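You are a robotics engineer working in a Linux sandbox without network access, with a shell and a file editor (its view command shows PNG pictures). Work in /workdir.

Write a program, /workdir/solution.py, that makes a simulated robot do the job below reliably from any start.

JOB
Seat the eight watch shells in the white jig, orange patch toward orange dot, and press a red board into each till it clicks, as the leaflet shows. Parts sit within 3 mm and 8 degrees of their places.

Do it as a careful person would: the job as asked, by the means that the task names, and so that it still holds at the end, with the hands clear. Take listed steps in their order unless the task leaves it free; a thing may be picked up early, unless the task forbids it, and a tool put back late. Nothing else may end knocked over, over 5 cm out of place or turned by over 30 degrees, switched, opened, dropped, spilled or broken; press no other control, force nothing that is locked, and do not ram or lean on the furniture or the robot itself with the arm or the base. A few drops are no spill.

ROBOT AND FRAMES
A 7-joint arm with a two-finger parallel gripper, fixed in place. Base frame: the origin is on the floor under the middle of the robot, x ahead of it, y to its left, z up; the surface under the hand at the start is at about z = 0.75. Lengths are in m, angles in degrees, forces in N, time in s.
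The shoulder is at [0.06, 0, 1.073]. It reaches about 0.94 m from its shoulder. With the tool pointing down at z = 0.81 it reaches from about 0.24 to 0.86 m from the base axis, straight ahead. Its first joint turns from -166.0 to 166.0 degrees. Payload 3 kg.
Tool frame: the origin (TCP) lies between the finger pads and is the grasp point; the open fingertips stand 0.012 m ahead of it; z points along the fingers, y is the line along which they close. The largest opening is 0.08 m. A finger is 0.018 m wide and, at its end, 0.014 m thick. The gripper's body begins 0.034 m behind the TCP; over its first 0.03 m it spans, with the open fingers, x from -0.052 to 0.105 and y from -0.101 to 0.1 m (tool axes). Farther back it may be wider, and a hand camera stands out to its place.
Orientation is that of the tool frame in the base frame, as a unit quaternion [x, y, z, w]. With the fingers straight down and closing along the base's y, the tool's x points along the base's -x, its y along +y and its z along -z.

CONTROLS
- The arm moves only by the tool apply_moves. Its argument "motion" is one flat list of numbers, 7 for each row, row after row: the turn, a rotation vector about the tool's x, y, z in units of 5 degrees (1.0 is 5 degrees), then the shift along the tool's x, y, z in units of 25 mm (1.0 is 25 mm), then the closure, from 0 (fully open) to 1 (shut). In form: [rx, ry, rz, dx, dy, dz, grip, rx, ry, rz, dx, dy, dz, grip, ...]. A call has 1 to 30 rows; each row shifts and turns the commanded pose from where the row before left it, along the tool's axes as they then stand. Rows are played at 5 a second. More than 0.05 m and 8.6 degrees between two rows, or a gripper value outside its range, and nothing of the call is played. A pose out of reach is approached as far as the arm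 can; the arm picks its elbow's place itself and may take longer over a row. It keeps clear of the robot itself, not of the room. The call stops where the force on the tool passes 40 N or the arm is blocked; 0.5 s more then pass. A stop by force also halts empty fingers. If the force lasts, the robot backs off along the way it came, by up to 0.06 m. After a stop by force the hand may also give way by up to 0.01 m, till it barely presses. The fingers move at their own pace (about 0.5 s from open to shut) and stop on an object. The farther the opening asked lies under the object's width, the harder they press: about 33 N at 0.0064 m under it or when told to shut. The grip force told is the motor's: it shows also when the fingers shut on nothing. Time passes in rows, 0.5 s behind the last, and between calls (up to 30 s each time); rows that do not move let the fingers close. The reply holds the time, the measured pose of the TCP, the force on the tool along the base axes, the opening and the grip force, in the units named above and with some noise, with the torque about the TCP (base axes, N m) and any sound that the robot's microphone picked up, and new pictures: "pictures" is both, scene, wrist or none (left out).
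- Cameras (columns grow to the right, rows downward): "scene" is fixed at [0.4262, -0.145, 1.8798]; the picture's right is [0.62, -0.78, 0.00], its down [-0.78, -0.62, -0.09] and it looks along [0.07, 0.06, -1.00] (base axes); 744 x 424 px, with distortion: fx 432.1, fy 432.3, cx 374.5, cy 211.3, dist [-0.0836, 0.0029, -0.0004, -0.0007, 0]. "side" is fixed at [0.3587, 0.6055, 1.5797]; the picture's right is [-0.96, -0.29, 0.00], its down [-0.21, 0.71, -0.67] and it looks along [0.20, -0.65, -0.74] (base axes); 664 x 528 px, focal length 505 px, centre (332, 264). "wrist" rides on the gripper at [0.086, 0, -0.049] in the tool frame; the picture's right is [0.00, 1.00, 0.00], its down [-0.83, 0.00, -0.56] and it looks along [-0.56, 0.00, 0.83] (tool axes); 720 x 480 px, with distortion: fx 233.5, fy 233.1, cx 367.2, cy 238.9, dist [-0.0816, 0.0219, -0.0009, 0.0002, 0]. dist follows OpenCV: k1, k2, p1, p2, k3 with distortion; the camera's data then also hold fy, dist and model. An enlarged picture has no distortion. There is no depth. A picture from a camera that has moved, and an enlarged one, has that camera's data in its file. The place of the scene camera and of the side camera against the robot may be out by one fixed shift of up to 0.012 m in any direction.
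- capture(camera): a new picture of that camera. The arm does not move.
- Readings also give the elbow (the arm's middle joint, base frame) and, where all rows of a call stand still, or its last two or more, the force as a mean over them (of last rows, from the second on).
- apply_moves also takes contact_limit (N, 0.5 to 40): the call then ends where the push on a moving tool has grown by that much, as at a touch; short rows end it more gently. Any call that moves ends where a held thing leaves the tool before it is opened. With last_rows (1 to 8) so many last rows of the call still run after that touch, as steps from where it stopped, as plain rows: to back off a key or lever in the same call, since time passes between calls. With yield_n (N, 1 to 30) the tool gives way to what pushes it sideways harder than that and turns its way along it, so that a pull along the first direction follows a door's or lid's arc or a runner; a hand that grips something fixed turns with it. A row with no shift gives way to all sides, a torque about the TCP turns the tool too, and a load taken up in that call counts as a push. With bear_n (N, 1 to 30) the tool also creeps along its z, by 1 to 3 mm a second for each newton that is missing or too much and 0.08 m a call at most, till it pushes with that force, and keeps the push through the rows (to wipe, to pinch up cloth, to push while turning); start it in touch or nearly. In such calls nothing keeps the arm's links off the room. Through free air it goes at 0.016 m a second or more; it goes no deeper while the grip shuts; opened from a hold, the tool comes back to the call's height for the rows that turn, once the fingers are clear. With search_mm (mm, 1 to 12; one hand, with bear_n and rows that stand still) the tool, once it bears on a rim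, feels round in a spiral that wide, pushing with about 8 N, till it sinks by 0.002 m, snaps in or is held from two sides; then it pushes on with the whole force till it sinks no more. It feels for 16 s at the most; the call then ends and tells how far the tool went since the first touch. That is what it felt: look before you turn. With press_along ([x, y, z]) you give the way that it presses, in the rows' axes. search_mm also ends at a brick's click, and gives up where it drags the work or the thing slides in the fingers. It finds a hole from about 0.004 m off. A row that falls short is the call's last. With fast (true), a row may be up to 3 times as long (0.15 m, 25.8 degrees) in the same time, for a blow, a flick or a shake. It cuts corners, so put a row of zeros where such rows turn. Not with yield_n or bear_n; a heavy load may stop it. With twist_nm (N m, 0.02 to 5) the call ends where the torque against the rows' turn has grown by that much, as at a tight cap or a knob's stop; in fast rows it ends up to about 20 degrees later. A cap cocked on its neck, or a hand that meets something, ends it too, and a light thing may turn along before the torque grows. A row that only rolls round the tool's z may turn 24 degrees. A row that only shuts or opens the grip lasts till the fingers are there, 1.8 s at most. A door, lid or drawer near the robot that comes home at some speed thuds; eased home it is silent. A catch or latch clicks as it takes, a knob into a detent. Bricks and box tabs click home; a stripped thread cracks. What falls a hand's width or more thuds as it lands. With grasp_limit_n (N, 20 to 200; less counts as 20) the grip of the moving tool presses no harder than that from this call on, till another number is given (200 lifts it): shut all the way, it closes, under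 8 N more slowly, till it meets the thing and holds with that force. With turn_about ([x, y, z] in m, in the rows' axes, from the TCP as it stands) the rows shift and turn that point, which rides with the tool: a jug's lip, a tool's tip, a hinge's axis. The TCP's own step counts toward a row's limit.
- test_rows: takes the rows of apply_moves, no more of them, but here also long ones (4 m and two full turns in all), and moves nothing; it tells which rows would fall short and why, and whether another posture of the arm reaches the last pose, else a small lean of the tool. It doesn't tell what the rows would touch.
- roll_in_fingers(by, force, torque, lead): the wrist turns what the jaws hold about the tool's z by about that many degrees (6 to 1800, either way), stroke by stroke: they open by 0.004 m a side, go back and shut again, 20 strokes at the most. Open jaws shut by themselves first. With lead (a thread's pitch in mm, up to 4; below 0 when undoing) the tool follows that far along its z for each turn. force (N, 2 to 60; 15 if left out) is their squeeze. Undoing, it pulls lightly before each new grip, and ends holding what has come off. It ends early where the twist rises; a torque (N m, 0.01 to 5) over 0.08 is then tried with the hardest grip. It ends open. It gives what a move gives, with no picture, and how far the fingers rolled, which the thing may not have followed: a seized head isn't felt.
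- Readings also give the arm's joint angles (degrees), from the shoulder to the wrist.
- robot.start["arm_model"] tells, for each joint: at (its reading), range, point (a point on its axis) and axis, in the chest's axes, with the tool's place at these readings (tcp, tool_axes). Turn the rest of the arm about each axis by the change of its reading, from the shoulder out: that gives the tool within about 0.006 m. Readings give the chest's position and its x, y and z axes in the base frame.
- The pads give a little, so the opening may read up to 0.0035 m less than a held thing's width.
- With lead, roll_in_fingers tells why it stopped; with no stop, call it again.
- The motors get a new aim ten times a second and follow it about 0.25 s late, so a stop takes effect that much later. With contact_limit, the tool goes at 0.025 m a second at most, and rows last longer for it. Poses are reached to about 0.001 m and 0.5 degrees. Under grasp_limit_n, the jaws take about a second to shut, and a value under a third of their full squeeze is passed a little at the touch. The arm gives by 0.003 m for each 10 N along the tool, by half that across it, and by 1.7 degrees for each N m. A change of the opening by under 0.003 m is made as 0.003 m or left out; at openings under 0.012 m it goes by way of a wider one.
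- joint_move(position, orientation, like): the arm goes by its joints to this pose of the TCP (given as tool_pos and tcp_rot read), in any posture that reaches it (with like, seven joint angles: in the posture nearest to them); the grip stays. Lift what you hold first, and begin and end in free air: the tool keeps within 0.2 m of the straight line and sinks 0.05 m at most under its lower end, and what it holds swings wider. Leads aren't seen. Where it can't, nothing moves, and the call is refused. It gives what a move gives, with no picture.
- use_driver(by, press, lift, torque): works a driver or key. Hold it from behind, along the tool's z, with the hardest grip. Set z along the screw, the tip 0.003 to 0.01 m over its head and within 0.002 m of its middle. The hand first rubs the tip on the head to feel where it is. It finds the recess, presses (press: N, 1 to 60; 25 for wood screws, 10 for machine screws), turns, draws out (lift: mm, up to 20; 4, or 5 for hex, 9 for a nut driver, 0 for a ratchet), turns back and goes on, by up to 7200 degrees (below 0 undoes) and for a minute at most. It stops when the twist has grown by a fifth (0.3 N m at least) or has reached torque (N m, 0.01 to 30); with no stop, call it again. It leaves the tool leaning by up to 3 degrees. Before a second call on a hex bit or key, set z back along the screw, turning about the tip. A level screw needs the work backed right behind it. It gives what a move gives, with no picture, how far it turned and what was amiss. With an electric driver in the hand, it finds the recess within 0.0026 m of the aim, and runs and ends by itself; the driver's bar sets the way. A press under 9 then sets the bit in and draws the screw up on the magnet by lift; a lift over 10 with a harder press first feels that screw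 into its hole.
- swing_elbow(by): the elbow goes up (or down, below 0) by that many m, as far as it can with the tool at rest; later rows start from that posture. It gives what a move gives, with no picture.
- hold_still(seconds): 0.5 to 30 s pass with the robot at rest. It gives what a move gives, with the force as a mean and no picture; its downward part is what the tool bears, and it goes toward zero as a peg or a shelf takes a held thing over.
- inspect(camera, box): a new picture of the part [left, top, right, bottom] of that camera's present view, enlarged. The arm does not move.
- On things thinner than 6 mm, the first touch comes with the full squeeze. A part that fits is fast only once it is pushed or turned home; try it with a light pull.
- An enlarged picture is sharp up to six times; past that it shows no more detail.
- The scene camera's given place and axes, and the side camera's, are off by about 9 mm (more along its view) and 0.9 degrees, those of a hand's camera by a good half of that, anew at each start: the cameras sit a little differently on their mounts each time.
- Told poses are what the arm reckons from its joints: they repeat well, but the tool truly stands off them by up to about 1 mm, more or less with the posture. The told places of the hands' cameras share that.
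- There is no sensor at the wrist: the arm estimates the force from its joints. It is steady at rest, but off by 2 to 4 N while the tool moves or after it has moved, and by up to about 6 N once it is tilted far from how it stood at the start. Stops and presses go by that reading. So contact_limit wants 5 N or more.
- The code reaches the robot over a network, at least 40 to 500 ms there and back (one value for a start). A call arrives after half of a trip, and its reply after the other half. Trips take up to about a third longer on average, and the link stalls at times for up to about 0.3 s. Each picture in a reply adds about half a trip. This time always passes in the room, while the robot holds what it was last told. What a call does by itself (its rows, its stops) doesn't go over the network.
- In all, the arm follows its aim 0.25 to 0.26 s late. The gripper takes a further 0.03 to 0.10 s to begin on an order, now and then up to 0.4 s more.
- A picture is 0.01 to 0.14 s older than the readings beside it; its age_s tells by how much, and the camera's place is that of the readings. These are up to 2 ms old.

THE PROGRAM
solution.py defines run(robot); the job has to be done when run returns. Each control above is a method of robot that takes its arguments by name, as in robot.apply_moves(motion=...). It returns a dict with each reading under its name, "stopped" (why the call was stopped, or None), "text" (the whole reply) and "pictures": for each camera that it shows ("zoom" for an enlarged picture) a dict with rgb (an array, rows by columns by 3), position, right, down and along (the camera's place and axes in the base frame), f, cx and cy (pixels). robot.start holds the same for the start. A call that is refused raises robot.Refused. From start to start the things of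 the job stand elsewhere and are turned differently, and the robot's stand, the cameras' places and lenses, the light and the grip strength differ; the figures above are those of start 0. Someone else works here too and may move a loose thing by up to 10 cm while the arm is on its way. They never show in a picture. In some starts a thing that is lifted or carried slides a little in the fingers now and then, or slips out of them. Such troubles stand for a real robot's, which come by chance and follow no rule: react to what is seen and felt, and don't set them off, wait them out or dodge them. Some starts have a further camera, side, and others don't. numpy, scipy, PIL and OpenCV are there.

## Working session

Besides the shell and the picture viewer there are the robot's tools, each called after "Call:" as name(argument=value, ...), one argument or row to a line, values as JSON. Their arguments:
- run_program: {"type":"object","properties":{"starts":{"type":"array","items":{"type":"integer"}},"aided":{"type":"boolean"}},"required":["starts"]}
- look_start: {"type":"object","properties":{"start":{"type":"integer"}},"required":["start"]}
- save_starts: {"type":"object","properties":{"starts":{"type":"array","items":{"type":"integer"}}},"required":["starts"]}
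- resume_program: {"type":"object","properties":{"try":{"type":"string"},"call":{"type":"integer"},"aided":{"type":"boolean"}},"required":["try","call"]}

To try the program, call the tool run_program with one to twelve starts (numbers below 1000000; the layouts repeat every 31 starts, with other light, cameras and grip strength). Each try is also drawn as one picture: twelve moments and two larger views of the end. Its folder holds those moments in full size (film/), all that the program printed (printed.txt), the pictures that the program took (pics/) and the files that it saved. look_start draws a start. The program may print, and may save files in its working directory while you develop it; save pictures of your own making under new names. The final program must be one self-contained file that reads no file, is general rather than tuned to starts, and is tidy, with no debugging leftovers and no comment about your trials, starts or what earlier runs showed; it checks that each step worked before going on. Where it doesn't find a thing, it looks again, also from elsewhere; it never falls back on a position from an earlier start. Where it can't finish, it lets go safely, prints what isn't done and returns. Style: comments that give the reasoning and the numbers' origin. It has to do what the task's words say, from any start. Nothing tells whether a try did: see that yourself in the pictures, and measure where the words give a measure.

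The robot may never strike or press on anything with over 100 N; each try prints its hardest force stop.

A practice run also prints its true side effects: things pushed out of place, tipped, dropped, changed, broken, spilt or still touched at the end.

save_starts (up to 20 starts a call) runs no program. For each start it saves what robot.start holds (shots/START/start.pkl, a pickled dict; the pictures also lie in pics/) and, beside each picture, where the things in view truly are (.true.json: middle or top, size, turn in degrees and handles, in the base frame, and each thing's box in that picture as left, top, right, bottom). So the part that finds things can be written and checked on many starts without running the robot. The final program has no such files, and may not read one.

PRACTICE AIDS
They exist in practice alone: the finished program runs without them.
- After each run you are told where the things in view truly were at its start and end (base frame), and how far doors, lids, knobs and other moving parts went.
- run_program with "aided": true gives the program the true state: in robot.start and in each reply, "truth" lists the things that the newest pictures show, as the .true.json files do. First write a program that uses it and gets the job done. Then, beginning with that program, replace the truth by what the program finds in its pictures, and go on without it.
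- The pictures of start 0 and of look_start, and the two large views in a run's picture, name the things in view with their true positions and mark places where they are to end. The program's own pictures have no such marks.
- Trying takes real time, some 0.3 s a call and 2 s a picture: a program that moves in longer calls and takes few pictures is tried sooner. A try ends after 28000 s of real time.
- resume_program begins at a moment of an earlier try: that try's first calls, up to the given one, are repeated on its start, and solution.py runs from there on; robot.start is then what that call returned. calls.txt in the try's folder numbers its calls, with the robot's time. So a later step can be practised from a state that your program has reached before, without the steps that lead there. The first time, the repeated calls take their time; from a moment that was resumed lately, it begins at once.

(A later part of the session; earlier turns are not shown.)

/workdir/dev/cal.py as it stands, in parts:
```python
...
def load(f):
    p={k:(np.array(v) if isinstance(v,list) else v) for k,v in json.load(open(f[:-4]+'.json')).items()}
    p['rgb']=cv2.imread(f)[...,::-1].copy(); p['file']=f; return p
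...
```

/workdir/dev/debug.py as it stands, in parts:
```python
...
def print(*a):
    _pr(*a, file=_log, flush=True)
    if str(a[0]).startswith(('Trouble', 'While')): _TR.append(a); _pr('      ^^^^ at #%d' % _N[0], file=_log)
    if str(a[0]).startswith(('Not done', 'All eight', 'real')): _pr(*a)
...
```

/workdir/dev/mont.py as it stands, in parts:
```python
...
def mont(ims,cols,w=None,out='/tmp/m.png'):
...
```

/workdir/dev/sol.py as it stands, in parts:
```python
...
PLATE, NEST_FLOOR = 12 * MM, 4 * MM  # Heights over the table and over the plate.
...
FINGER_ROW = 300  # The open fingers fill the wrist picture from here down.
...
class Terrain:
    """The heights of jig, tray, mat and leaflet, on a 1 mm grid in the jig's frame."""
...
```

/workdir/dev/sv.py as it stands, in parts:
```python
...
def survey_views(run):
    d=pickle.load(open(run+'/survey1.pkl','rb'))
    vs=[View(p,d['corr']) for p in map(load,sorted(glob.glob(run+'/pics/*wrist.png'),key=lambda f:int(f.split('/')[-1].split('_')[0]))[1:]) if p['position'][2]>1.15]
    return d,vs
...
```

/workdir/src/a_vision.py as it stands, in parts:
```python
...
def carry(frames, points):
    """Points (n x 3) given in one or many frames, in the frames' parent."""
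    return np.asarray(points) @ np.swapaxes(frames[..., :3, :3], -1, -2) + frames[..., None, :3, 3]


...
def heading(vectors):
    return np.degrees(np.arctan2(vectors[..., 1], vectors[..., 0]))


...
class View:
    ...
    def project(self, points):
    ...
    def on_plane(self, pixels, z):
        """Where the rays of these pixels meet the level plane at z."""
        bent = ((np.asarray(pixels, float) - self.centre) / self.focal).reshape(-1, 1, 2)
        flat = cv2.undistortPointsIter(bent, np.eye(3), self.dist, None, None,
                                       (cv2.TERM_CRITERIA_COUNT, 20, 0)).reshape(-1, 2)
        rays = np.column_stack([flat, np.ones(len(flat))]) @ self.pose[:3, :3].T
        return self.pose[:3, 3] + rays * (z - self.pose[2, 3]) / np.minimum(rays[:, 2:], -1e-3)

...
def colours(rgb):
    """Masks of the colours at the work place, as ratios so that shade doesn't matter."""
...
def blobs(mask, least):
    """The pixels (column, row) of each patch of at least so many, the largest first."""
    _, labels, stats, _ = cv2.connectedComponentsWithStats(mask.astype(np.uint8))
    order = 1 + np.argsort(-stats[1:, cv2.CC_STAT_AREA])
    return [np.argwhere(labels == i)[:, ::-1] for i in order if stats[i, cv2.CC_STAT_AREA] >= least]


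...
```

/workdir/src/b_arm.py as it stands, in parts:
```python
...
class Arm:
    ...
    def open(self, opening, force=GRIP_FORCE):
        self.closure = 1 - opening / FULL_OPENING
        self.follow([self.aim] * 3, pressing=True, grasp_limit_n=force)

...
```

```bash
cd /workdir && cat src/b_arm.py
```

```text
# ---------------------------------------------------------------- the arm

SHOULDER = np.array([0.06, 0.0, 1.073])
DOWN = spin("y", 180)  # The fingers point down and the camera is on the side of -x.
FULL_OPENING = 0.08
TIP = 0.012            # From the TCP to the fingertips.
GRIP_FORCE = 20        # The least there is.
TOUCH_FORCE = 9        # Well over the force reading's error of 4 N.


def ramp(values):
    return np.maximum(values, 0)


def wrapped(degrees):
    return (degrees + 180) % 360 - 180


def posture(tools):
    """With the elbow up: the reach to spare and about the wrist's three joint angles, the last
    one from the middle of its range. The lengths are those of robot.start["arm_model"]."""
    upper_arm, forearm_length, kink, offset, hand = 0.3266, 0.3928, np.radians(12.1), 0.088, 0.207
    x, y, z = (tools[..., :3, i] for i in range(3))
    knuckle = tools[..., :3, 3] - hand * z - SHOULDER
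    aside = ahead = unit(np.cross(z, np.cross(UP, knuckle)))
    for _ in range(4):  # The forearm's line and the wrist's place depend on each other.
        wrist = knuckle - offset * aside
        span, out = norm(wrist, axis=-1), unit(wrist * (1, 1, 0))
        cosine = (span ** 2 + forearm_length ** 2 - upper_arm ** 2) / (2 * span * forearm_length)
        slope = (np.arcsin(wrist[..., 2] / span) - np.arccos(np.clip(cosine, -1, 1)) - kink)[..., None]
        forearm = out * np.cos(slope) + UP * np.sin(slope)
        # A nearly straight wrist could roll any way; it is taken to stay as it usually is.
        aside = unit(forearm - dot(forearm, z)[..., None] * z
                     + ramp(0.3 - dot(forearm, ahead))[..., None] * ahead)
    twist = np.degrees(np.arctan2(dot(aside, y), -dot(aside, x)))
    return (upper_arm + forearm_length - span, angle(aside, ahead), 90 - angle(forearm, ahead),
            wrapped(twist + 45))


def strain(tools):
    """How awkward these poses are for the arm. It is infinite out of reach and near the joints'
    ends: a bend of -33 degrees and a twist of 164, which is less certain with a straight wrist."""
    spare, roll, bend, twist = posture(tools)
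    twist = abs(twist) + 1.5 * ramp(20 - bend)
    cost = 1500 * ramp(0.025 - spare) + ramp(22 - bend) + 0.3 * ramp(roll - 45) + 2 * ramp(twist - 140)
    return np.where((spare > 0.002) & (bend > -20) & (roll < 100) & (twist < 161), cost, np.inf)


def lean_and_yaw(tool):
    """A tool's turn as a lean (rotation vector) that follows a turn about the vertical."""
    lean = unit(np.cross(-UP, tool[:3, 2])) * np.radians(angle(-UP, tool[:3, 2]))
    return lean, heading(-Rotation.from_rotvec(-lean).apply(tool[:3, 0]))


def line(a, b, step, least=1):
    """Poses on the straight way from a to b, each within a row's limits of the one before."""
    (lean_a, yaw_a), (lean_b, yaw_b) = lean_and_yaw(a), lean_and_yaw(b)
    turn = wrapped(yaw_b - yaw_a)
    turning = abs(turn) + np.degrees(norm(lean_b - lean_a))
    count = int(np.ceil(max(least, apart(a, b)[0] / step, turning / 8)))
    parts = np.arange(1, count + 1) / count
    leans = Rotation.from_rotvec(lean_a + np.outer(parts, lean_b - lean_a)).as_matrix()
    places = a[:3, 3] + np.outer(parts, b[:3, 3] - a[:3, 3])
    return list(pose(leans, places) @ spin("z", yaw_a + parts * turn) @ DOWN)


def twist_evenly(route):
    """The route with the tool so turned that the last joint goes evenly from its first angle
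    to its final one, and so never through the gap in its range."""
    twists = posture(route)[3]
    return route @ spin("z", np.linspace(twists[0], twists[-1], len(route)) - twists)


def finger_points(opening):
    """The fingers are 18 mm wide and 13.5 thick at the tips; behind the TCP they slant outward."""
    one = np.vstack([lattice(np.linspace(-9, 9, 7), np.linspace(0, 13.5 + 0.45 * ramp(-z), 6), [z])
                     for z in (12, 8, 4, 0, -6, -12, -20, -28)]) + (0, opening / 2, 0)
    return np.vstack([one, one * (1, -1, 1)])


HAND_POINTS = np.vstack([
    lattice(np.linspace(-21, 21, 8), np.linspace(-102, 102, 35), [-32]),    # Underside, 2 mm spare.
    lattice((-27, 27), np.linspace(-104, 104, 27), [-44]),
    lattice((-34, 0, 34), np.linspace(-104, 104, 15), (-60, -100)),
    lattice([-54], np.linspace(-104, 104, 15), (-60, -100)),                # Cable.
    lattice(np.linspace(68, 107, 7), np.linspace(-17, 17, 6), (-34, -66)),  # Camera.
    lattice((-65, 0, 65), (-65, 0, 65), (-120, -200, -290))])               # Wrist.


class Arm:
    """Moves, grip and wrist camera, in poses of the base frame."""

    def __init__(self, robot):
        self.robot, self.reading = robot, robot.start
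        self.aim = self.tool  # Rows go on from the commanded pose, so it is kept track of.
        self.closure = 1 - self.opening / FULL_OPENING
        self.clicked = False  # Whether a click has been heard since this was last cleared.
        self.first_picture = robot.start["pictures"]["wrist"]
        self.mount = inv(self.tool) @ View(self.first_picture).told
        self.correction = np.eye(4)

    @property
    def tool(self):
        return pose(Rotation.from_quat(self.reading["tcp_rot"]).as_matrix(), self.reading["tool_pos"])

    @property
    def opening(self):
        return self.reading["gripper_width"]

    @property
    def holding(self):
        return self.closure == 1 and self.opening > 1.5 * MM

    def follow(self, poses, pressing=False, **options):
        """Play rows through these poses; tells whether they ran to their end."""
        for first in range(0, len(poses), 30):
            batch, motion = poses[first:first + 30], []
            for a, b in zip([self.aim] + batch, batch):
                step = inv(a) @ b
                motion += [*Rotation.from_matrix(step[:3, :3]).as_rotvec(degrees=True) / 5,
                           *step[:3, 3] / 0.025, np.clip(self.closure, 0, 1)]
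            self.reading = self.robot.apply_moves(motion=[float(v) for v in motion], **options)
            self.clicked |= any(word in str(self.reading.get("heard")) for word in ("snap", "click"))
            self.aim = batch[-1]
            if self.reading["stopped"] or "out of reach" in self.reading["text"]:
                self.aim = self.tool
                return False
            if not pressing:
                # The tool scatters by 0.3 mm round its aim, so one reading only counts for a
                # half; a larger gap is no scatter.
                gap = inv(self.aim) @ self.tool
                weight = 1 if norm(gap[:3, 3]) > 1.5 * MM else 1 / 2
                self.aim = self.aim @ nudge(
                    weight * np.r_[Rotation.from_matrix(gap[:3, :3]).as_rotvec(), gap[:3, 3]])
        return True

    def run_through(self, corners, step=0.035):
        """Go through free air from pose to pose. The still row at the end steadies pictures."""
        goal = corners[-1]
        for _ in range(3):
            rows = [row for a, b in zip([self.aim, *corners], corners) for row in line(a, b, step)]
            if not self.follow(rows + [goal]):
                raise Trouble(self.reading["stopped"] or "the way leads out of reach")
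            distance, turn = apart(self.tool, goal)
            if distance < 1.5 * MM and turn < 1.5:
                return
            corners = [goal]
        raise Trouble("the arm doesn't get to its place")

    def move(self, goal, step=0.012):
        self.run_through([goal], step)

    def settle(self, goal):
        """Come down to a pose, anew until the tool's scatter sideways happens to be small."""
        for _ in range(5):
            self.run_through([shift(z=2.5 * MM) @ goal, goal], 4 * MM)
            if norm((self.tool - goal)[:2, 3]) < 0.35 * MM:
                break

    def feel(self, goal, step=2 * MM, force=TOUCH_FORCE):
        """Go slowly until a touch; gives the way that was left."""
        self.follow(line(self.aim, goal, step), pressing=True, contact_limit=force)
        return apart(self.tool, goal)[0]

    def ease(self, force, turn, length):
        """Push what is held with a steady force and turn it slowly, until it has gone that far
        or stays put. A wedged part only creeps, by 0.2 mm and 0.6 degrees a second."""
        start, shut, turned, trail = self.tool, self.opening, 0.0, []
        while self.holding and len(trail) < 150 and apart(self.tool, start)[0] < length:
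            if self.opening < shut + 0.6 * MM:  # A part that lags in its turn prises the jaws open.
                turned = min(turned + 1.5, norm(turn))
            lack = (force + self.reading["ft_force"]) / 4 * MM  # Arm and pads give 1 mm for 4 N.
            goal = pose(Rotation.from_rotvec(turned * unit(turn), degrees=True).as_matrix() @ start[:3, :3],
                        self.aim[:3, 3] + lack / max(1, norm(lack) / (2.5 * MM)))
            self.follow(line(self.aim, goal, MM, least=5), pressing=True)
            trail.append(np.r_[self.tool[:3, 3] / MM, turned])
            if len(trail) > 8 and norm(trail[-1] - trail[-9]) < 0.6:
                break
        self.follow(line(self.aim, self.tool, 2 * MM), pressing=True)

    def open(self, opening, force=GRIP_FORCE):
        self.closure = 1 - opening / FULL_OPENING
        self.follow([self.aim] * 3, pressing=True, grasp_limit_n=force)

    def route(self, goal):
        """The straight way from here to a pose, with poses enough for the last joint's turn."""
        twist = abs(posture(goal)[3] - posture(self.aim)[3])
        return np.array([self.aim] + line(self.aim, goal, 0.025, twist / 6))

    def raise_elbow(self):
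        """The arm leaves its elbow wherever a turn has put it, but `posture` counts on it up."""
        if abs(self.reading["joint angles"][2]) > 20:
            self.reading = self.robot.swing_elbow(by=0.3)
            self.aim = self.tool

    def unwind(self, goal):
        """Go by the joints to a pose near the start's height, in the usual posture."""
        like = [float(heading(goal[:3, 3] - SHOULDER)), -10, 0, 130, 0, 60, 0]
        self.reading = self.robot.joint_move(
            position=goal[:3, 3].tolist(), like=like,
            orientation=Rotation.from_matrix(goal[:3, :3]).as_quat().tolist())
        self.aim = self.tool

    def picture(self):
        return View(self.robot.capture(camera="wrist")["pictures"]["wrist"], self.correction)

    def close_up(self, point, radius):
        """An enlarged picture of what lies within `radius` of a point."""
        view = View(self.first_picture)
        view.pose = self.tool @ self.mount @ self.correction
        # Pictures are 3 by 2, and a box under 120 x 80 pixels gains no detail.
        half = np.clip(radius * view.scale(point), 40, view.size[1] / 2) * np.array([1.5, 1])
        middle = np.clip(view.project(point), half, view.size - half)
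        box = [int(v) for v in (*(middle - half), *(middle + half))]
        view = View(self.robot.inspect(camera="wrist", box=box)["pictures"]["zoom"], self.correction)
        for finger in np.split(finger_points(self.opening), 2):
            for piece in finger[finger[:, 2] >= 0], finger[finger[:, 2] <= 0]:
                outline = cv2.convexHull(view.project(carry(self.tool, piece)).astype(np.int32))
                cv2.fillConvexPoly(view.fingers, outline, 1)
        return view
```

```bash
cd /workdir && sed -n 1,300p src/a_vision.py
```

```text
"""Seat eight watch shells in the jig and press a red board into each.

The order is the leaflet's: a shell into the far left nest, its board, seven
more shells, seven more boards. A board's battery ends on the side away from
the orange dot.

The wrist camera is first calibrated on the jig's dots. Parts are then found by
fitting their edges in enlarged pictures, again before each grip, and once more
in the fingers, so that a moved or slid part costs no accuracy. A board is only
1 mm thick and can't be pinched off the table; it is taken, with the lightest
grip, by its battery, which stands up on stiff leads. A part that can't be taken
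the way it has to go in (too far, tilted, hemmed in) is put on a free spot first.

Poses are 4 x 4 matrices, lengths in m and angles in degrees. The sizes of the
things were triangulated in calibrated close-ups.
"""
from collections import Counter
from dataclasses import dataclass
from itertools import permutations, product

import cv2
import numpy as np
from numpy.linalg import inv, norm
from scipy.optimize import least_squares
from scipy.spatial.transform import Rotation

MM = 0.001
UP = np.array([0.0, 0.0, 1.0])
TABLE_Z = 0.75  # As told; the calibration measures it.


class Trouble(Exception):
    """A step did not work; the job goes on from what is seen next."""


# ---------------------------------------------------------------- geometry

def pose(rotation=np.eye(3), place=(0, 0, 0)):
    rotation, place = np.asarray(rotation, float), np.asarray(place, float)
    out = np.zeros(np.broadcast_shapes(rotation.shape[:-2], place.shape[:-1]) + (4, 4))
    out[..., :3, :3], out[..., :3, 3], out[..., 3, 3] = rotation, place, 1
    return out


def shift(x=0.0, y=0.0, z=0.0):
    return pose(place=(x, y, z))


def spin(axis, degrees):
    vector = np.multiply.outer(np.radians(degrees), np.eye(3)["xyz".index(axis)])
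    return pose(Rotation.from_rotvec(vector).as_matrix())


def nudge(six):
    """The pose of a rotation vector (radians) and a shift."""
    return pose(Rotation.from_rotvec(six[:3]).as_matrix(), six[3:])


def carry(frames, points):
    """Points (n x 3) given in one or many frames, in the frames' parent."""
    return np.asarray(points) @ np.swapaxes(frames[..., :3, :3], -1, -2) + frames[..., None, :3, 3]


def unit(vectors):
    return vectors / np.maximum(norm(vectors, axis=-1, keepdims=True), 1e-12)


def dot(a, b):
    return np.sum(a * b, axis=-1)


def angle(a, b):
    return np.degrees(np.arccos(np.clip(dot(unit(a), unit(b)), -1, 1)))


def heading(vectors):
    return np.degrees(np.arctan2(vectors[..., 1], vectors[..., 0]))


def tilt(frames):
    return angle(frames[..., :3, 2], UP)


def levelled(frame):
    return shift(*frame[:3, 3]) @ spin("z", heading(frame[:3, 0]))


def apart(a, b):
    """The distance and the angle between two poses."""
    turn = Rotation.from_matrix(a[:3, :3].T @ b[:3, :3])
    return norm(a[:3, 3] - b[:3, 3]), np.degrees(turn.magnitude())


def lattice(xs, ys, zs):
    """All points with these coordinates, which are in mm."""
    return np.array(list(product(xs, ys, zs)), float) * MM


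# ---------------------------------------------------------------- pictures

class View:
    """A picture with its camera; `correction` leads from its told pose to its true one."""

    def __init__(self, picture, correction=np.eye(4)):
        self.rgb = np.asarray(picture["rgb"], np.float32)
        axes = np.column_stack([picture[key] for key in ("right", "down", "along")])
        self.told = pose(Rotation.from_matrix(axes).as_matrix(), picture["position"])
        self.pose = self.told @ correction
        self.focal = np.array([picture["f"], picture.get("fy", picture["f"])])
        self.centre = np.array([picture["cx"], picture["cy"]])
        self.dist = np.array(picture.get("dist", np.zeros(5)), float)
        self.size = np.array(self.rgb.shape[1::-1])
        self.fingers = np.zeros(self.rgb.shape[:2], np.float32)  # 1 where they hide the view.

    def project(self, points):
        local = (points - self.pose[:3, 3]) @ self.pose[:3, :3]
        # Clipping sends what is beside or behind the camera far out of the picture.
        x, y = (np.clip(local[..., i] / np.maximum(local[..., 2], 1e-6), -3, 3) for i in (0, 1))
        k1, k2, p1, p2, k3 = self.dist
        r2 = x * x + y * y
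        gain = 1 + r2 * (k1 + r2 * (k2 + r2 * k3))
        bent = [x * gain + 2 * p1 * x * y + p2 * (r2 + 2 * x * x),
                y * gain + 2 * p2 * x * y + p1 * (r2 + 2 * y * y)]
        return np.stack(bent, -1) * self.focal + self.centre

    def on_plane(self, pixels, z):
        """Where the rays of these pixels meet the level plane at z."""
        bent = ((np.asarray(pixels, float) - self.centre) / self.focal).reshape(-1, 1, 2)
        flat = cv2.undistortPointsIter(bent, np.eye(3), self.dist, None, None,
                                       (cv2.TERM_CRITERIA_COUNT, 20, 0)).reshape(-1, 2)
        rays = np.column_stack([flat, np.ones(len(flat))]) @ self.pose[:3, :3].T
        return self.pose[:3, 3] + rays * (z - self.pose[2, 3]) / np.minimum(rays[:, 2:], -1e-3)

    def shows(self, points, border=2):
        pixels = self.project(points)
        return np.all((pixels >= border) & (pixels < self.size - border), axis=-1)

    def scale(self, point):
        """Pixels for each metre at this point."""
        return self.focal[0] / max((point - self.pose[:3, 3]) @ self.pose[:3, 2], 0.03)


def sample(image, pixels):
    return cv2.remap(image, pixels.astype(np.float32), None, cv2.INTER_LINEAR,
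                     borderMode=cv2.BORDER_REPLICATE)


def colours(rgb):
    """Masks of the colours at the work place, as ratios so that shade doesn't matter."""
    r, g, b = np.moveaxis(rgb + 4.0, -1, 0)
    pale = np.maximum(g, b) < 1.25 * r  # White under any cast; the table has 1.4 even in glare.
    blue = ~pale & (b > 1.45 * g)       # The table has about 1.1, tray and mat 1.7 or more.
    return {"pale": pale, "blue": blue, "table": ~pale & ~blue & (g > 1.25 * r),
            "red": (r > 1.35 * g) & (r > g + 14) & (b > 0.85 * g),
            "orange": (r > 1.6 * b) & (r > 1.2 * g) & (g > 1.05 * b) & (r > 50)}


def blobs(mask, least):
    """The pixels (column, row) of each patch of at least so many, the largest first."""
    _, labels, stats, _ = cv2.connectedComponentsWithStats(mask.astype(np.uint8))
    order = 1 + np.argsort(-stats[1:, cv2.CC_STAT_AREA])
    return [np.argwhere(labels == i)[:, ::-1] for i in order if stats[i, cv2.CC_STAT_AREA] >= least]


def peaks(score, spacing, least, most):
    """The highest points (column, row) of an image, at least `spacing` pixels apart."""
    score, found = score.astype(np.float32), []
    while len(found) < most:
        _, value, _, where = cv2.minMaxLoc(score)
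        if value <= least:
            break
        found.append(np.array(where))
        cv2.circle(score, where, int(spacing), float(least) - 1, -1)
    return found


# ---------------------------------------------------------------- the parts

# Weights on red, green and blue that are higher inside an edge than outside it.
RED, NOT_RED, ORANGE, BRIGHT = (1, -1, 0), (-1, 1, 0), (1, 0, -1), (0.6, 0.4, 0)
OUTLINE, BOLD, FINE = range(3)


def polygon_edges(corners, top, foot, tint, role, spacing=1.0):
    """Samples along an anticlockwise polygon (mm): x, y, top, foot, normal, tint, role."""
    corners, rows = np.array(corners, float), []
    for a, b in zip(corners, np.roll(corners, -1, axis=0)):
        count = max(1, int(norm(b - a) / spacing))
        along = unit(b - a)
        rows += [[*(a + (b - a) * (i + 0.5) / count), top, foot, along[1], -along[0], *tint, role]
                 for i in range(count)]
    return rows


def box_edges(x, y, length, width, *rest):
    corners = np.array([(-1, -1), (1, -1), (1, 1), (-1, 1)]) * (length / 2, width / 2)
    return polygon_edges(corners + (x, y), *rest)


def disc_edges(x, y, radius, z, tint, count):
    turns = np.arange(count) * 2 * np.pi / count
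    return [[x + radius * c, y + radius * s, z, z, c, s, *tint, FINE]
            for c, s in zip(np.cos(turns), np.sin(turns))]


class Kind:
    """A sort of part. Its frame lies in the middle of its underside, with the jig's axes
    when it is seated.

    edges: what is fitted in pictures. mark: a patch of colour (place, tint, radius) that
    leads the search. handle: points of what the pads take; grip_at: its middle, which is to
    lie grip_depth ahead of the TCP. grips: closing axis, width and cost, the one that it is
    put in with first. play: the gap at each open finger. pitch: the hand's, for the best view
    of it. side_cost: for the camera on its +y side, which the last joint can't bring to a
    board's seat. body: points on its hull. seat_z: its height over the nest's floor.
    """

    def seen_edges(self, eye, rough):
        """Points, normals and tints of the edges to fit from `eye` (in the part's frame)."""
        points, role = self.edges[:, :3] * MM, self.edges[:, 9]
        normals = np.column_stack([self.edges[:, 4:6], np.zeros(len(points))])
        facing = dot(eye - points, normals) > 0
        # A raised block meets its ground at its foot on the near side, at its top on the far one.
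        points[facing, 2] = self.edges[facing, 3] * MM
        # Fine marks would be mixed up from afar; the near outline is blurred by the side face.
        use = role != FINE if rough else ~(facing & (role == OUTLINE))
        use &= ~self.hidden(points, normals, eye)
        return points[use], normals[use], self.edges[use, 6:9]


class Shell(Kind):
    """38 x 32 x 9.2 mm with an opening of 33.6 x 27.6; the patch lies toward -x."""
    name = "shell"
    edges = np.array(
        box_edges(0, 0, 26.75, 20.75, 3.2, 3.2, BRIGHT, BOLD, 1.2)      # Grey floor.
        + box_edges(-8.58, 0, 7.8, 12.05, 3.43, 3.43, ORANGE, BOLD)     # Patch.
        + [row for x, y in product((-16.23, 16.23), (-13.23, 13.23))    # Brass screws.
           for row in disc_edges(x, y, 0.74, 9.15, BRIGHT, 10)])
    mark = np.array([-8.0, 0, 3.5]) * MM, ORANGE, 3 * MM
    handle = np.vstack([lattice(range(-15, 16, 2), (-16, 16), range(2, 10)),
                        lattice((-19, 19), range(-11, 12, 2), range(2, 10))])
    grip_at, grip_depth = np.array([0, 0, 7.0]) * MM, 7.2 * MM  # The tips stay 2.2 mm up.
    grips = [((0, 1, 0), 32 * MM, 0), ((1, 0, 0), 38 * MM, 30)]
    body = lattice(np.linspace(-18, 18, 13), np.linspace(-15, 15, 11), (0, 9.3))
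    play, pitch, side_cost, seat_z = 3 * MM, 0, 0, 0.0

    def hidden(self, points, normals, eye):
        """What lies behind the near wall."""
        at_rim = points + (eye - points) * (9.2 * MM - points[:, 2:]) / (eye[2] - points[:, 2:])
        return (points[:, 2] < 9 * MM) & np.any(abs(at_rim[:, :2]) > (16.2 * MM, 13.2 * MM), axis=1)


class Board(Kind):
    """31.5 x 25.5 x 1 mm; the battery stands beyond +x and leans out, the motor lies beyond -y."""
    name = "board"
    pieces = np.array([(-1.7, 1.73, 5.15, 5.15, 1.97),      # x, y, length, width, top: black chip,
                       (-12.46, -0.87, 2.73, 11.35, 2.67),  # long socket,
                       (-1.91, -4.05, 15.6, 3.8, 2.55),     # gold row,
                       (-1.8, -9.6, 6.95, 2.75, 2.6),       # short socket,
                       (7.64, -6.7, 3.05, 2.68, 1.6),       # small chip,
                       (5.2, -23.0, 8.0, 8.0, 5.2)])        # motor.
    edges = np.array(
        polygon_edges([(-15.83, -12.83), (15.83, -12.83), (15.83, 12.83), (-11.0, 12.83),
                       (-15.83, 8.0)], 0.95, 0.5, RED, OUTLINE, 1.2)
        + [row for piece in pieces[:-1] for row in box_edges(*piece, 1, NOT_RED, BOLD, 1.1)]
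        + box_edges(11.16, 5.16, 3.6, 4.5, 2.68, 2.68, NOT_RED, FINE)   # Silver can.
        + disc_edges(-13.2, -10.23, 1.46, 1.1, NOT_RED, 12)             # Gold rings and a pad.
        + disc_edges(12.23, 10.2, 1.46, 1.1, NOT_RED, 12)
        + disc_edges(-7.44, -11.13, 0.82, 1.1, NOT_RED, 6)
        + [row for x, y in ((-6.87, 10.55), (4.24, 10.55), (8.68, 10.55), (-2.42, 8.38), (-9.1, -9.2))
           for row in box_edges(x, y, 0.96, 1.7, 1.1, 1.1, NOT_RED, FINE)]  # Small white marks.
        + [row for x, y in ((-2.03, 10.9), (-8.7, 4.33), (-8.7, -0.1), (2.45, 2.12), (11.33, -8.8))
           for row in box_edges(x, y, 1.7, 0.96, 1.1, 1.1, NOT_RED, FINE)])
    mark = np.array([1.0, 1.5, 1.0]) * MM, RED, 9 * MM
    motor = np.array([5.0, -22.0, 3.0]) * MM
    battery = shift(26.3 * MM, 0, 11.5 * MM) @ spin("z", 6) @ spin("y", 14)  # 3.6 x 16 x 19 mm.
    handle = carry(battery, lattice((-1.8, 1.8), range(-8, 9, 2), np.arange(-9, 9.5, 1.0)))
    grip_at, grip_depth = carry(battery, [(0, 0, 5 * MM)])[0], 3 * MM  # The tips clear a shell's rim.
    grips = [(battery[:3, 0], 3.6 * MM, 0)]  # By its faces: held by its edges, it would swivel.
    body = np.vstack([lattice(np.linspace(-15, 15, 11), np.linspace(-12, 12, 9), (0, 2.8)),
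                      lattice((2, 5, 8), range(-27, -11, 3), (5.5,)),   # Motor and its leads.
                      lattice((15, 18, 21), (-2, 2), (7,)),             # Battery leads.
                      carry(battery, lattice((-1.8, 1.8), np.linspace(-8, 8, 6), (-9, -3, 3, 9.5)))])
    play, pitch, side_cost = 4.5 * MM, 12, 30
    seat_z = 4.7 * MM  # It lies at 5.1 mm and clicks down to 4.3.

    def hidden(self, points, normals, eye):
        """Edges with no red to be seen beside them, for a piece or the battery in the way."""
        beside = points + np.where(self.edges[:, 9:] == OUTLINE, -0.4, 0.4) * MM * normals
        heights = np.array([1, 1.5, 1.9, 2.5, 3.8, 5])[:, None, None] * MM
        rays = (beside + (eye - beside) * (heights - beside[:, 2:]) / (eye[2] - beside[:, 2:])) / MM
        covered = np.any(abs(rays[0, :, :2]) > (15.8, 12.8), axis=1)
        for x, y, length, width, top in self.pieces:
            covered |= np.all(abs(rays - (x, y, 0)) < (length / 2, width / 2, top), axis=2).any(axis=0)
        points, eye = carry(inv(self.battery), points), carry(inv(self.battery), [eye])[0]
        crossing = points + (eye - points) * points[:, :1] / (points[:, :1] - max(eye[0], 1e-6))
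        return covered | ((eye[0] > 0) & (abs(crossing[:, 1]) < 9.5 * MM) & (crossing[:, 2] < 13 * MM))


SHELL, BOARD = Shell(), Board()
```

```bash
cd /workdir && cat dev/sv.py; cat mk.sh; ls shots | tr '\n' ' '; ls runs | tr '\n' ' '
```

```text
import sys,glob,pickle; sys.path.insert(0,'/workdir/dev')
from sol import *
from cal import load; from mont import mont
np.set_printoptions(suppress=True,linewidth=200)
def survey_views(run):
    d=pickle.load(open(run+'/survey1.pkl','rb'))
    vs=[View(p,d['corr']) for p in map(load,sorted(glob.glob(run+'/pics/*wrist.png'),key=lambda f:int(f.split('/')[-1].split('_')[0]))[1:]) if p['position'][2]>1.15]
    return d,vs
if __name__=='__main__':
    d,vs=survey_views(sys.argv[1]);k=int(sys.argv[2]) if len(sys.argv)>2 else 0;vs=vs[3*k:3*k+3]
    t=Terrain(d['jig'],vs);ims=[];ms=[]
    for v in vs:
        im=cv2.resize(np.uint8(v.rgb[:330,:,::-1]),None,fx=1.3,fy=1.3)
        for k,p in t.sightings(v): cv2.circle(im,tuple((v.project(p)*1.3).astype(int)),16,(0,255,255) if k is SHELL else (255,0,255),1)
        soft=cv2.GaussianBlur(v.rgb,(0,0),0.7)[:330];m=colours(soft);br=soft.max(2)
        M=np.zeros(soft.shape,np.uint8);M[m['table']]=(80,80,0);M[m['blue']]=(200,0,0);M[m['pale']]=200;M[br<0.55*np.median(br[m['table']])]=0;M[m['red']]=(0,0,255);M[m['orange']]=(0,160,255)
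        ims+=[im,cv2.resize(M,None,fx=1.3,fy=1.3,interpolation=0)]
    mont(ims,2)
#!/bin/sh
# mk.sh [extra files]: builds solution.py
cd /workdir; cat src/a_vision.py src/b_arm.py src/c_place.py src/d_job.py > dev/sol.py; cat dev/sol.py "$@" > solution.py; python3 -m py_compile solution.py && wc -l dev/sol.py; rm -rf __pycache__
0 1 10 105 11 12 13 136 14 15 167 198 2 229 3 33 39 4 43 5 6 7 74 8 9 002_start1 003_start0 004_start1 005_start1 006_start1 007_start1 008_start1 009_start1 010_start0 010_start10 010_start11 010_start12 010_start2 010_start3 010_start4 010_start5 010_start6 010_start7 010_start8 010_start9 011_start0 011_start10 011_start11 011_start12 011_start2 011_start3 011_start4 011_start5 011_start6 011_start7 011_start8 011_start9 012_start0 013_start12 013_start14 013_start2 013_start3 013_start8 014_start12 014_start2 014_start3 014_start8 015_start12 015_start2 015_start8 016_start12 016_start2 016_start3 016_start8 017_start12 017_start2 017_start3 017_start8 018_start12 018_start2 018_start3 018_start8 020_start105 020_start12 020_start136 020_start43 020_start74 022_start105 022_start12 022_start136 022_start167 022_start198 022_start229 022_start43 022_start74 023_start12 023_start136 023_start198 023_start43 024_start12 024_start136 024_start74 025_start0 025_start1 025_start12 025_start13 025_start14 025_start15 025_start2 025_start3 025_start33 025_start36 025_start39 025_start8 026_start14 026_start2 026_start3 026_start8 027_start0 027_start1 027_start12 027_start13 027_start14 027_start15 027_start2 027_start3 027_start33 027_start36 027_start39 027_start8 028_start33 029_start33 030_start1 030_start15 030_start36 030_start4 030_start7 030_start9 031_start1 032_start1 032_start15 032_start36 032_start4 033_start1 033_start15 033_start36 033_start4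 
```

```bash
cd /workdir/dev && cat > lf.py <<'E'
from sv import *
import json,os
for run in sorted(glob.glob('/workdir/runs/027_*'))+sorted(glob.glob('/workdir/runs/011_*')):
    if not os.path.exists(run+'/survey1.pkl'): print(run,'none'); continue
    try: d,vs=survey_views(run)
    except Exception as e: print(run,e); continue
    jig=d['jig']; table=jig[2,3]-PLATE
    s=run.split('start')[-1]
    tr=json.load(open(f'/workdir/shots/{s}/pics/000_scene.true.json')) if os.path.exists(f'/workdir/shots/{s}') else None
    out=[]
    for view in vs[:3]:
        masks = colours(cv2.GaussianBlur(view.rgb, (0, 0), 0.7))
        pixels = np.argwhere(masks["pale"][:FINGER_ROW])[:, ::-1]
        local = carry(inv(jig), view.on_plane(pixels, table))
        behind = np.zeros(masks["pale"].shape, bool)
        behind[pixels[:, 1], pixels[:, 0]] = (abs(local[:, 1] - 0.22) < 0.125) & (abs(local[:, 0]) < 0.5)
        for blob in blobs(behind, 1000)[:1]:
            points = view.on_plane(blob, table)
            left, right = (points[np.argmax(points @ jig[:3, :3] @ (side, -2, 0))] for side in (-1, 1))
            out.append((round(norm(right-left)*1000), (carry(inv(jig),[left,right])[:,:2]*1000).round().astype(int).tolist()))
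    print(run[14:],out)
    if tr:
        print('    ',[(t['name'],(carry(inv(jig),[t.get('centre',t.get('top'))])[0]*1000).round(),t.get('size'),t.get('yaw')) for t in tr['things'] if 'leaf' in t['name'] or 'stand' in t['name']], round(heading(jig[:3,0])))
E
python3 lf.py
```

```text
027_start0 [(421, [[-209, 209], [211, 209]]), (417, [[-206, 205], [212, 205]]), (421, [[-216, 212], [205, 208]])]
     [] -90
027_start1 [(421, [[-206, 207], [215, 208]]), (423, [[-204, 208], [220, 209]]), (418, [[-209, 205], [210, 205]])]
     [] -90
027_start12 [(418, [[-206, 206], [213, 206]]), (504, [[-205, 205], [298, 233]]), (417, [[-205, 204], [212, 205]])]
     [] -90
027_start13 [(417, [[-169, 182], [248, 202]]), (424, [[-162, 179], [261, 207]]), (421, [[-174, 182], [246, 203]])]
     [] -90
027_start14 [(420, [[-206, 208], [214, 208]]), (422, [[-204, 208], [219, 210]]), (423, [[-210, 206], [212, 209]])]
     [] -90
027_start15 [(421, [[-200, 200], [220, 202]]), (459, [[-196, 198], [264, 200]]), (423, [[-207, 202], [216, 201]])]
     [] -90
027_start2 [(418, [[-206, 205], [212, 205]]), (418, [[-200, 203], [217, 205]]), (420, [[-213, 207], [208, 206]])]
     [] -90
027_start3 [(419, [[-156, 159], [264, 159]]), (424, [[-153, 159], [271, 163]]), (424, [[-160, 159], [263, 160]])]
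     [] -45
027_start33 [(416, [[-205, 205], [210, 205]]), (418, [[-203, 206], [216, 207]]), (425, [[-216, 210], [209, 208]])]
     [] -90
027_start36 [(421, [[-190, 202], [230, 204]]), (425, [[-188, 203], [237, 207]]), (426, [[-199, 205], [227, 206]])]
027_start39 [(419, [[-171, 182], [248, 196]]), (419, [[-167, 181], [252, 198]]), (423, [[-176, 184], [246, 197]])]
     [] -90
027_start8 [(418, [[-169, 182], [249, 196]]), (418, [[-165, 179], [253, 197]]), (423, [[-176, 183], [247, 196]])]
     [] -90
011_start0 [(418, [[-209, 209], [209, 207]]), (416, [[-203, 205], [213, 205]]), (421, [[-211, 210], [210, 209]])]
     [] -90
011_start10 [(417, [[-198, 186], [220, 192]]), (427, [[-195, 186], [231, 197]]), (423, [[-203, 187], [220, 192]])]
     [] -90
011_start11 [(420, [[-206, 207], [214, 207]]), (421, [[-204, 209], [217, 209]]), (421, [[-211, 208], [211, 207]])]
     [] -90
011_start12 [(419, [[-204, 206], [215, 209]]), (507, [[-201, 206], [305, 238]]), (426, [[-214, 209], [211, 207]])]
     [] -90
011_start2 [(420, [[-209, 206], [211, 204]]), (424, [[-205, 203], [219, 206]]), (425, [[-217, 210], [209, 207]])]
     [] -90
011_start3 [(418, [[-157, 157], [261, 157]]), (424, [[-154, 159], [271, 163]]), (422, [[-160, 157], [262, 157]])]
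     [] -45
011_start4 [(415, [[-195, 188], [220, 196]]), (419, [[-196, 191], [222, 196]]), (421, [[-202, 191], [219, 198]])]
     [] -90
011_start5 [(415, [[-191, 198], [224, 199]]), (424, [[-189, 200], [235, 205]]), (414, [[-189, 195], [225, 198]])]
     [] -90
011_start6 [(419, [[-206, 206], [213, 206]]), (418, [[-204, 206], [214, 206]]), (418, [[-210, 205], [207, 204]])]
     [] -90
011_start7 [(418, [[-195, 198], [223, 194]]), (478, [[-193, 199], [284, 206]]), (413, [[-192, 195], [222, 194]])]
     [] -90
011_start8 [(419, [[-166, 179], [253, 199]]), (426, [[-169, 182], [257, 198]]), (416, [[-172, 181], [244, 195]])]
     [] -90
011_start9 [(416, [[-206, 206], [210, 205]]), (420, [[-203, 206], [217, 209]]), (418, [[-210, 206], [208, 205]])]
     [] -90
```

```bash
cd /workdir/dev && cat > lf2.py <<'E'
from sv import *
import json,os
run='/workdir/runs/027_start15'
d,vs=survey_views(run)
print(d.keys()); jig=d['jig']; print(jig.round(4))
t=Terrain(jig,vs[:3]); print(t.leaflet.round(3))
tr=json.load(open(f'/workdir/shots/15/pics/000_scene.true.json'))
for th in tr['things']: print(th['name'],th.get('centre'),th.get('top'),th.get('size'),th.get('yaw'))
print([ (k,p[:3,3].round(3)) for k,p in d['parts']] if 'parts' in d else '')
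ims=[]
for v in vs[:3]:
    im=cv2.resize(np.uint8(v.rgb[:330,:,::-1]),None,fx=1.5,fy=1.5)
    for p in t.leaflet: cv2.circle(im,tuple((v.project(p)*1.5).astype(int)),3,(0,0,255),1)
    ims.append(im)
mont(ims,1)
E
python3 lf2.py; grep -n "" ../runs/027_start15/log.txt | tail -30
```

```text
dict_keys(['jig', 'corr', 'heights', 'parts'])
[[-0.0004  1.      0.      0.6103]
 [-1.     -0.0004  0.      0.103 ]
 [ 0.      0.      1.      0.7621]
 [ 0.      0.      0.      1.    ]]
[[ 0.811  0.308  0.75 ]
 [ 0.813 -0.122  0.75 ]
 [ 0.959 -0.121  1.015]
 [ 0.957  0.309  1.015]]
bare watch shell [0.516, 0.505, 0.759] None [0.039, 0.033, 0.009] -87.0
bare watch shell [0.511, 0.431, 0.759] None [0.039, 0.033, 0.009] -94.0
bare watch shell [0.572, 0.501, 0.759] None [0.039, 0.033, 0.009] 75.0
bare watch shell [0.566, 0.427, 0.759] None [0.039, 0.033, 0.009] -96.0
bare watch shell [0.627, 0.497, 0.759] None [0.039, 0.033, 0.009] -105.0
bare watch shell [0.622, 0.423, 0.759] None [0.039, 0.033, 0.009] 90.0
bare watch shell [0.683, 0.493, 0.759] None [0.039, 0.033, 0.009] -96.0
bare watch shell [0.678, 0.419, 0.759] None [0.039, 0.033, 0.009] -84.0
red watch board [0.549, -0.347, 0.761] None [0.047, 0.041, 0.021] 22.0
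red watch board [0.784, -0.364, 0.761] None [0.047, 0.041, 0.021] 133.0
red watch board [0.495, 0.053, 0.761] None [0.047, 0.041, 0.021] -25.0
red watch board [0.466, -0.112, 0.761] None [0.047, 0.041, 0.021] -100.0
red watch board [0.478, -0.249, 0.761] None [0.047, 0.041, 0.021] 78.0
red watch board [0.835, -0.163, 0.761] None [0.047, 0.041, 0.021] -1.0
red watch board [0.649, -0.092, 0.761] None [0.047, 0.041, 0.021] 99.0
red watch board [0.667, -0.316, 0.765] None [0.047, 0.041, 0.021] 40.0
255:      ^^^^ at #516
256: 940.1 #517 fill > ======== board 7
257: 968.6 #529    look_at board near [ 0.828 -0.155  0.756]: [ 828.3 -154.8  750.8] yaw -1.3 tilt 0.6 share 0.86
258: 968.6 #529    survey SURVEY blue ['[595.8 455.3 750.1] yaw 177.7 tilt 0.0', '[ 649.3 -224.   750.1] yaw 0.0 tilt 0.0'] leaflet [[0.81, 0.308, 0.75], [0.811, -0.122, 0.75]] parts Counter({'shell': 8, 'board': 8})
259:Trouble: no grip reaches the board at [ 0.83 -0.15  0.75].
260:      ^^^^ at #529
261: 971.1 #530 fill > ======== board 7
262: 998.5 #540    look_at board near [ 0.826 -0.157  0.756]: [ 828.3 -154.8  750.4] yaw -1.3 tilt 0.2 share 0.84
263: 998.5 #540    survey SURVEY blue ['[594.4 454.5 750.1] yaw 177.9 tilt 0.0', '[ 649.2 -223.8  750.1] yaw 179.9 tilt 0.0'] leaflet [[0.812, 0.308, 0.75], [0.813, -0.122, 0.75]] parts Counter({'shell': 8, 'board': 8})
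264:Trouble: no grip reaches the board at [ 0.83 -0.15  0.75].
265:      ^^^^ at #540
266:1000.8 #541 fill > ======== board 7
267:1028.0 #552    look_at board near [ 0.828 -0.155  0.756]: [ 828.1 -155.1  750.6] yaw -1.3 tilt 0.4 share 0.86
268:1028.0 #552    survey SURVEY blue ['[596.  456.4 750.1] yaw 177.6 tilt 0.0', '[ 649.9 -223.   750.1] yaw 179.9 tilt 0.0'] leaflet [[0.809, 0.283, 0.75], [0.812, -0.147, 0.75]] parts Counter({'shell': 8, 'board': 8})
269:Trouble: no grip reaches the board at [ 0.83 -0.16  0.75].
270:      ^^^^ at #552
271:1030.2 #553 fill > ======== board 7
272:1057.6 #564    look_at board near [ 0.826 -0.155  0.756]: [ 828.1 -154.8  751. ] yaw -1.3 tilt 0.3 share 0.87
273:1057.6 #564    survey SURVEY blue ['[596.  455.8 750.1] yaw 177.6 tilt 0.0', '[ 649.7 -224.   750.1] yaw 0.1 tilt 0.0'] leaflet [[0.811, 0.307, 0.75], [0.812, -0.123, 0.75]] parts Counter({'shell': 8, 'board': 8})
274:Trouble: no grip reaches the board at [ 0.83 -0.15  0.75].
275:      ^^^^ at #564
276:1066.3 #568    look_at board near [0.645 0.208 0.771]: [644.9 208.7 770.4] yaw -90.3 tilt 0.8 share 0.84
277:1069.3 #570    look_at board near [0.646 0.138 0.771]: [645.8 138.  770.4] yaw -90.3 tilt 0.4 share 0.86
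278:1072.3 #572    look_at board near [0.646 0.069 0.771]: [646.2  68.8 770. ] yaw -90.6 tilt 0.1 share 0.86
279:1075.3 #574    look_at board near [ 0.646 -0.001  0.771]: [646.1  -1.7 770.3] yaw -89.9 tilt 0.3 share 0.88
280:1079.5 #576    look_at board near [0.576 0.209 0.771]: [575.9 208.8 770.1] yaw -89.9 tilt 0.5 share 0.89
281:1082.5 #578    look_at board near [0.576 0.139 0.771]: [576.  138.9 770.5] yaw -90.5 tilt 0.4 share 0.89
282:1085.4 #580    look_at board near [0.575 0.068 0.771]: [575.4  68.1 770.3] yaw -90.1 tilt 1.0 share 0.82
283:Not done: board in nest 8
284:real 792 cpu 34 troubles 7Traceback (most recent call last):
  File "/workdir/dev/lf2.py", line 9, in <module>
    print([ (k,p[:3,3].round(3)) for k,p in d['parts']] if 'parts' in d else '')
                                     ^^^
ValueError: too many values to unpack (expected 2)
```

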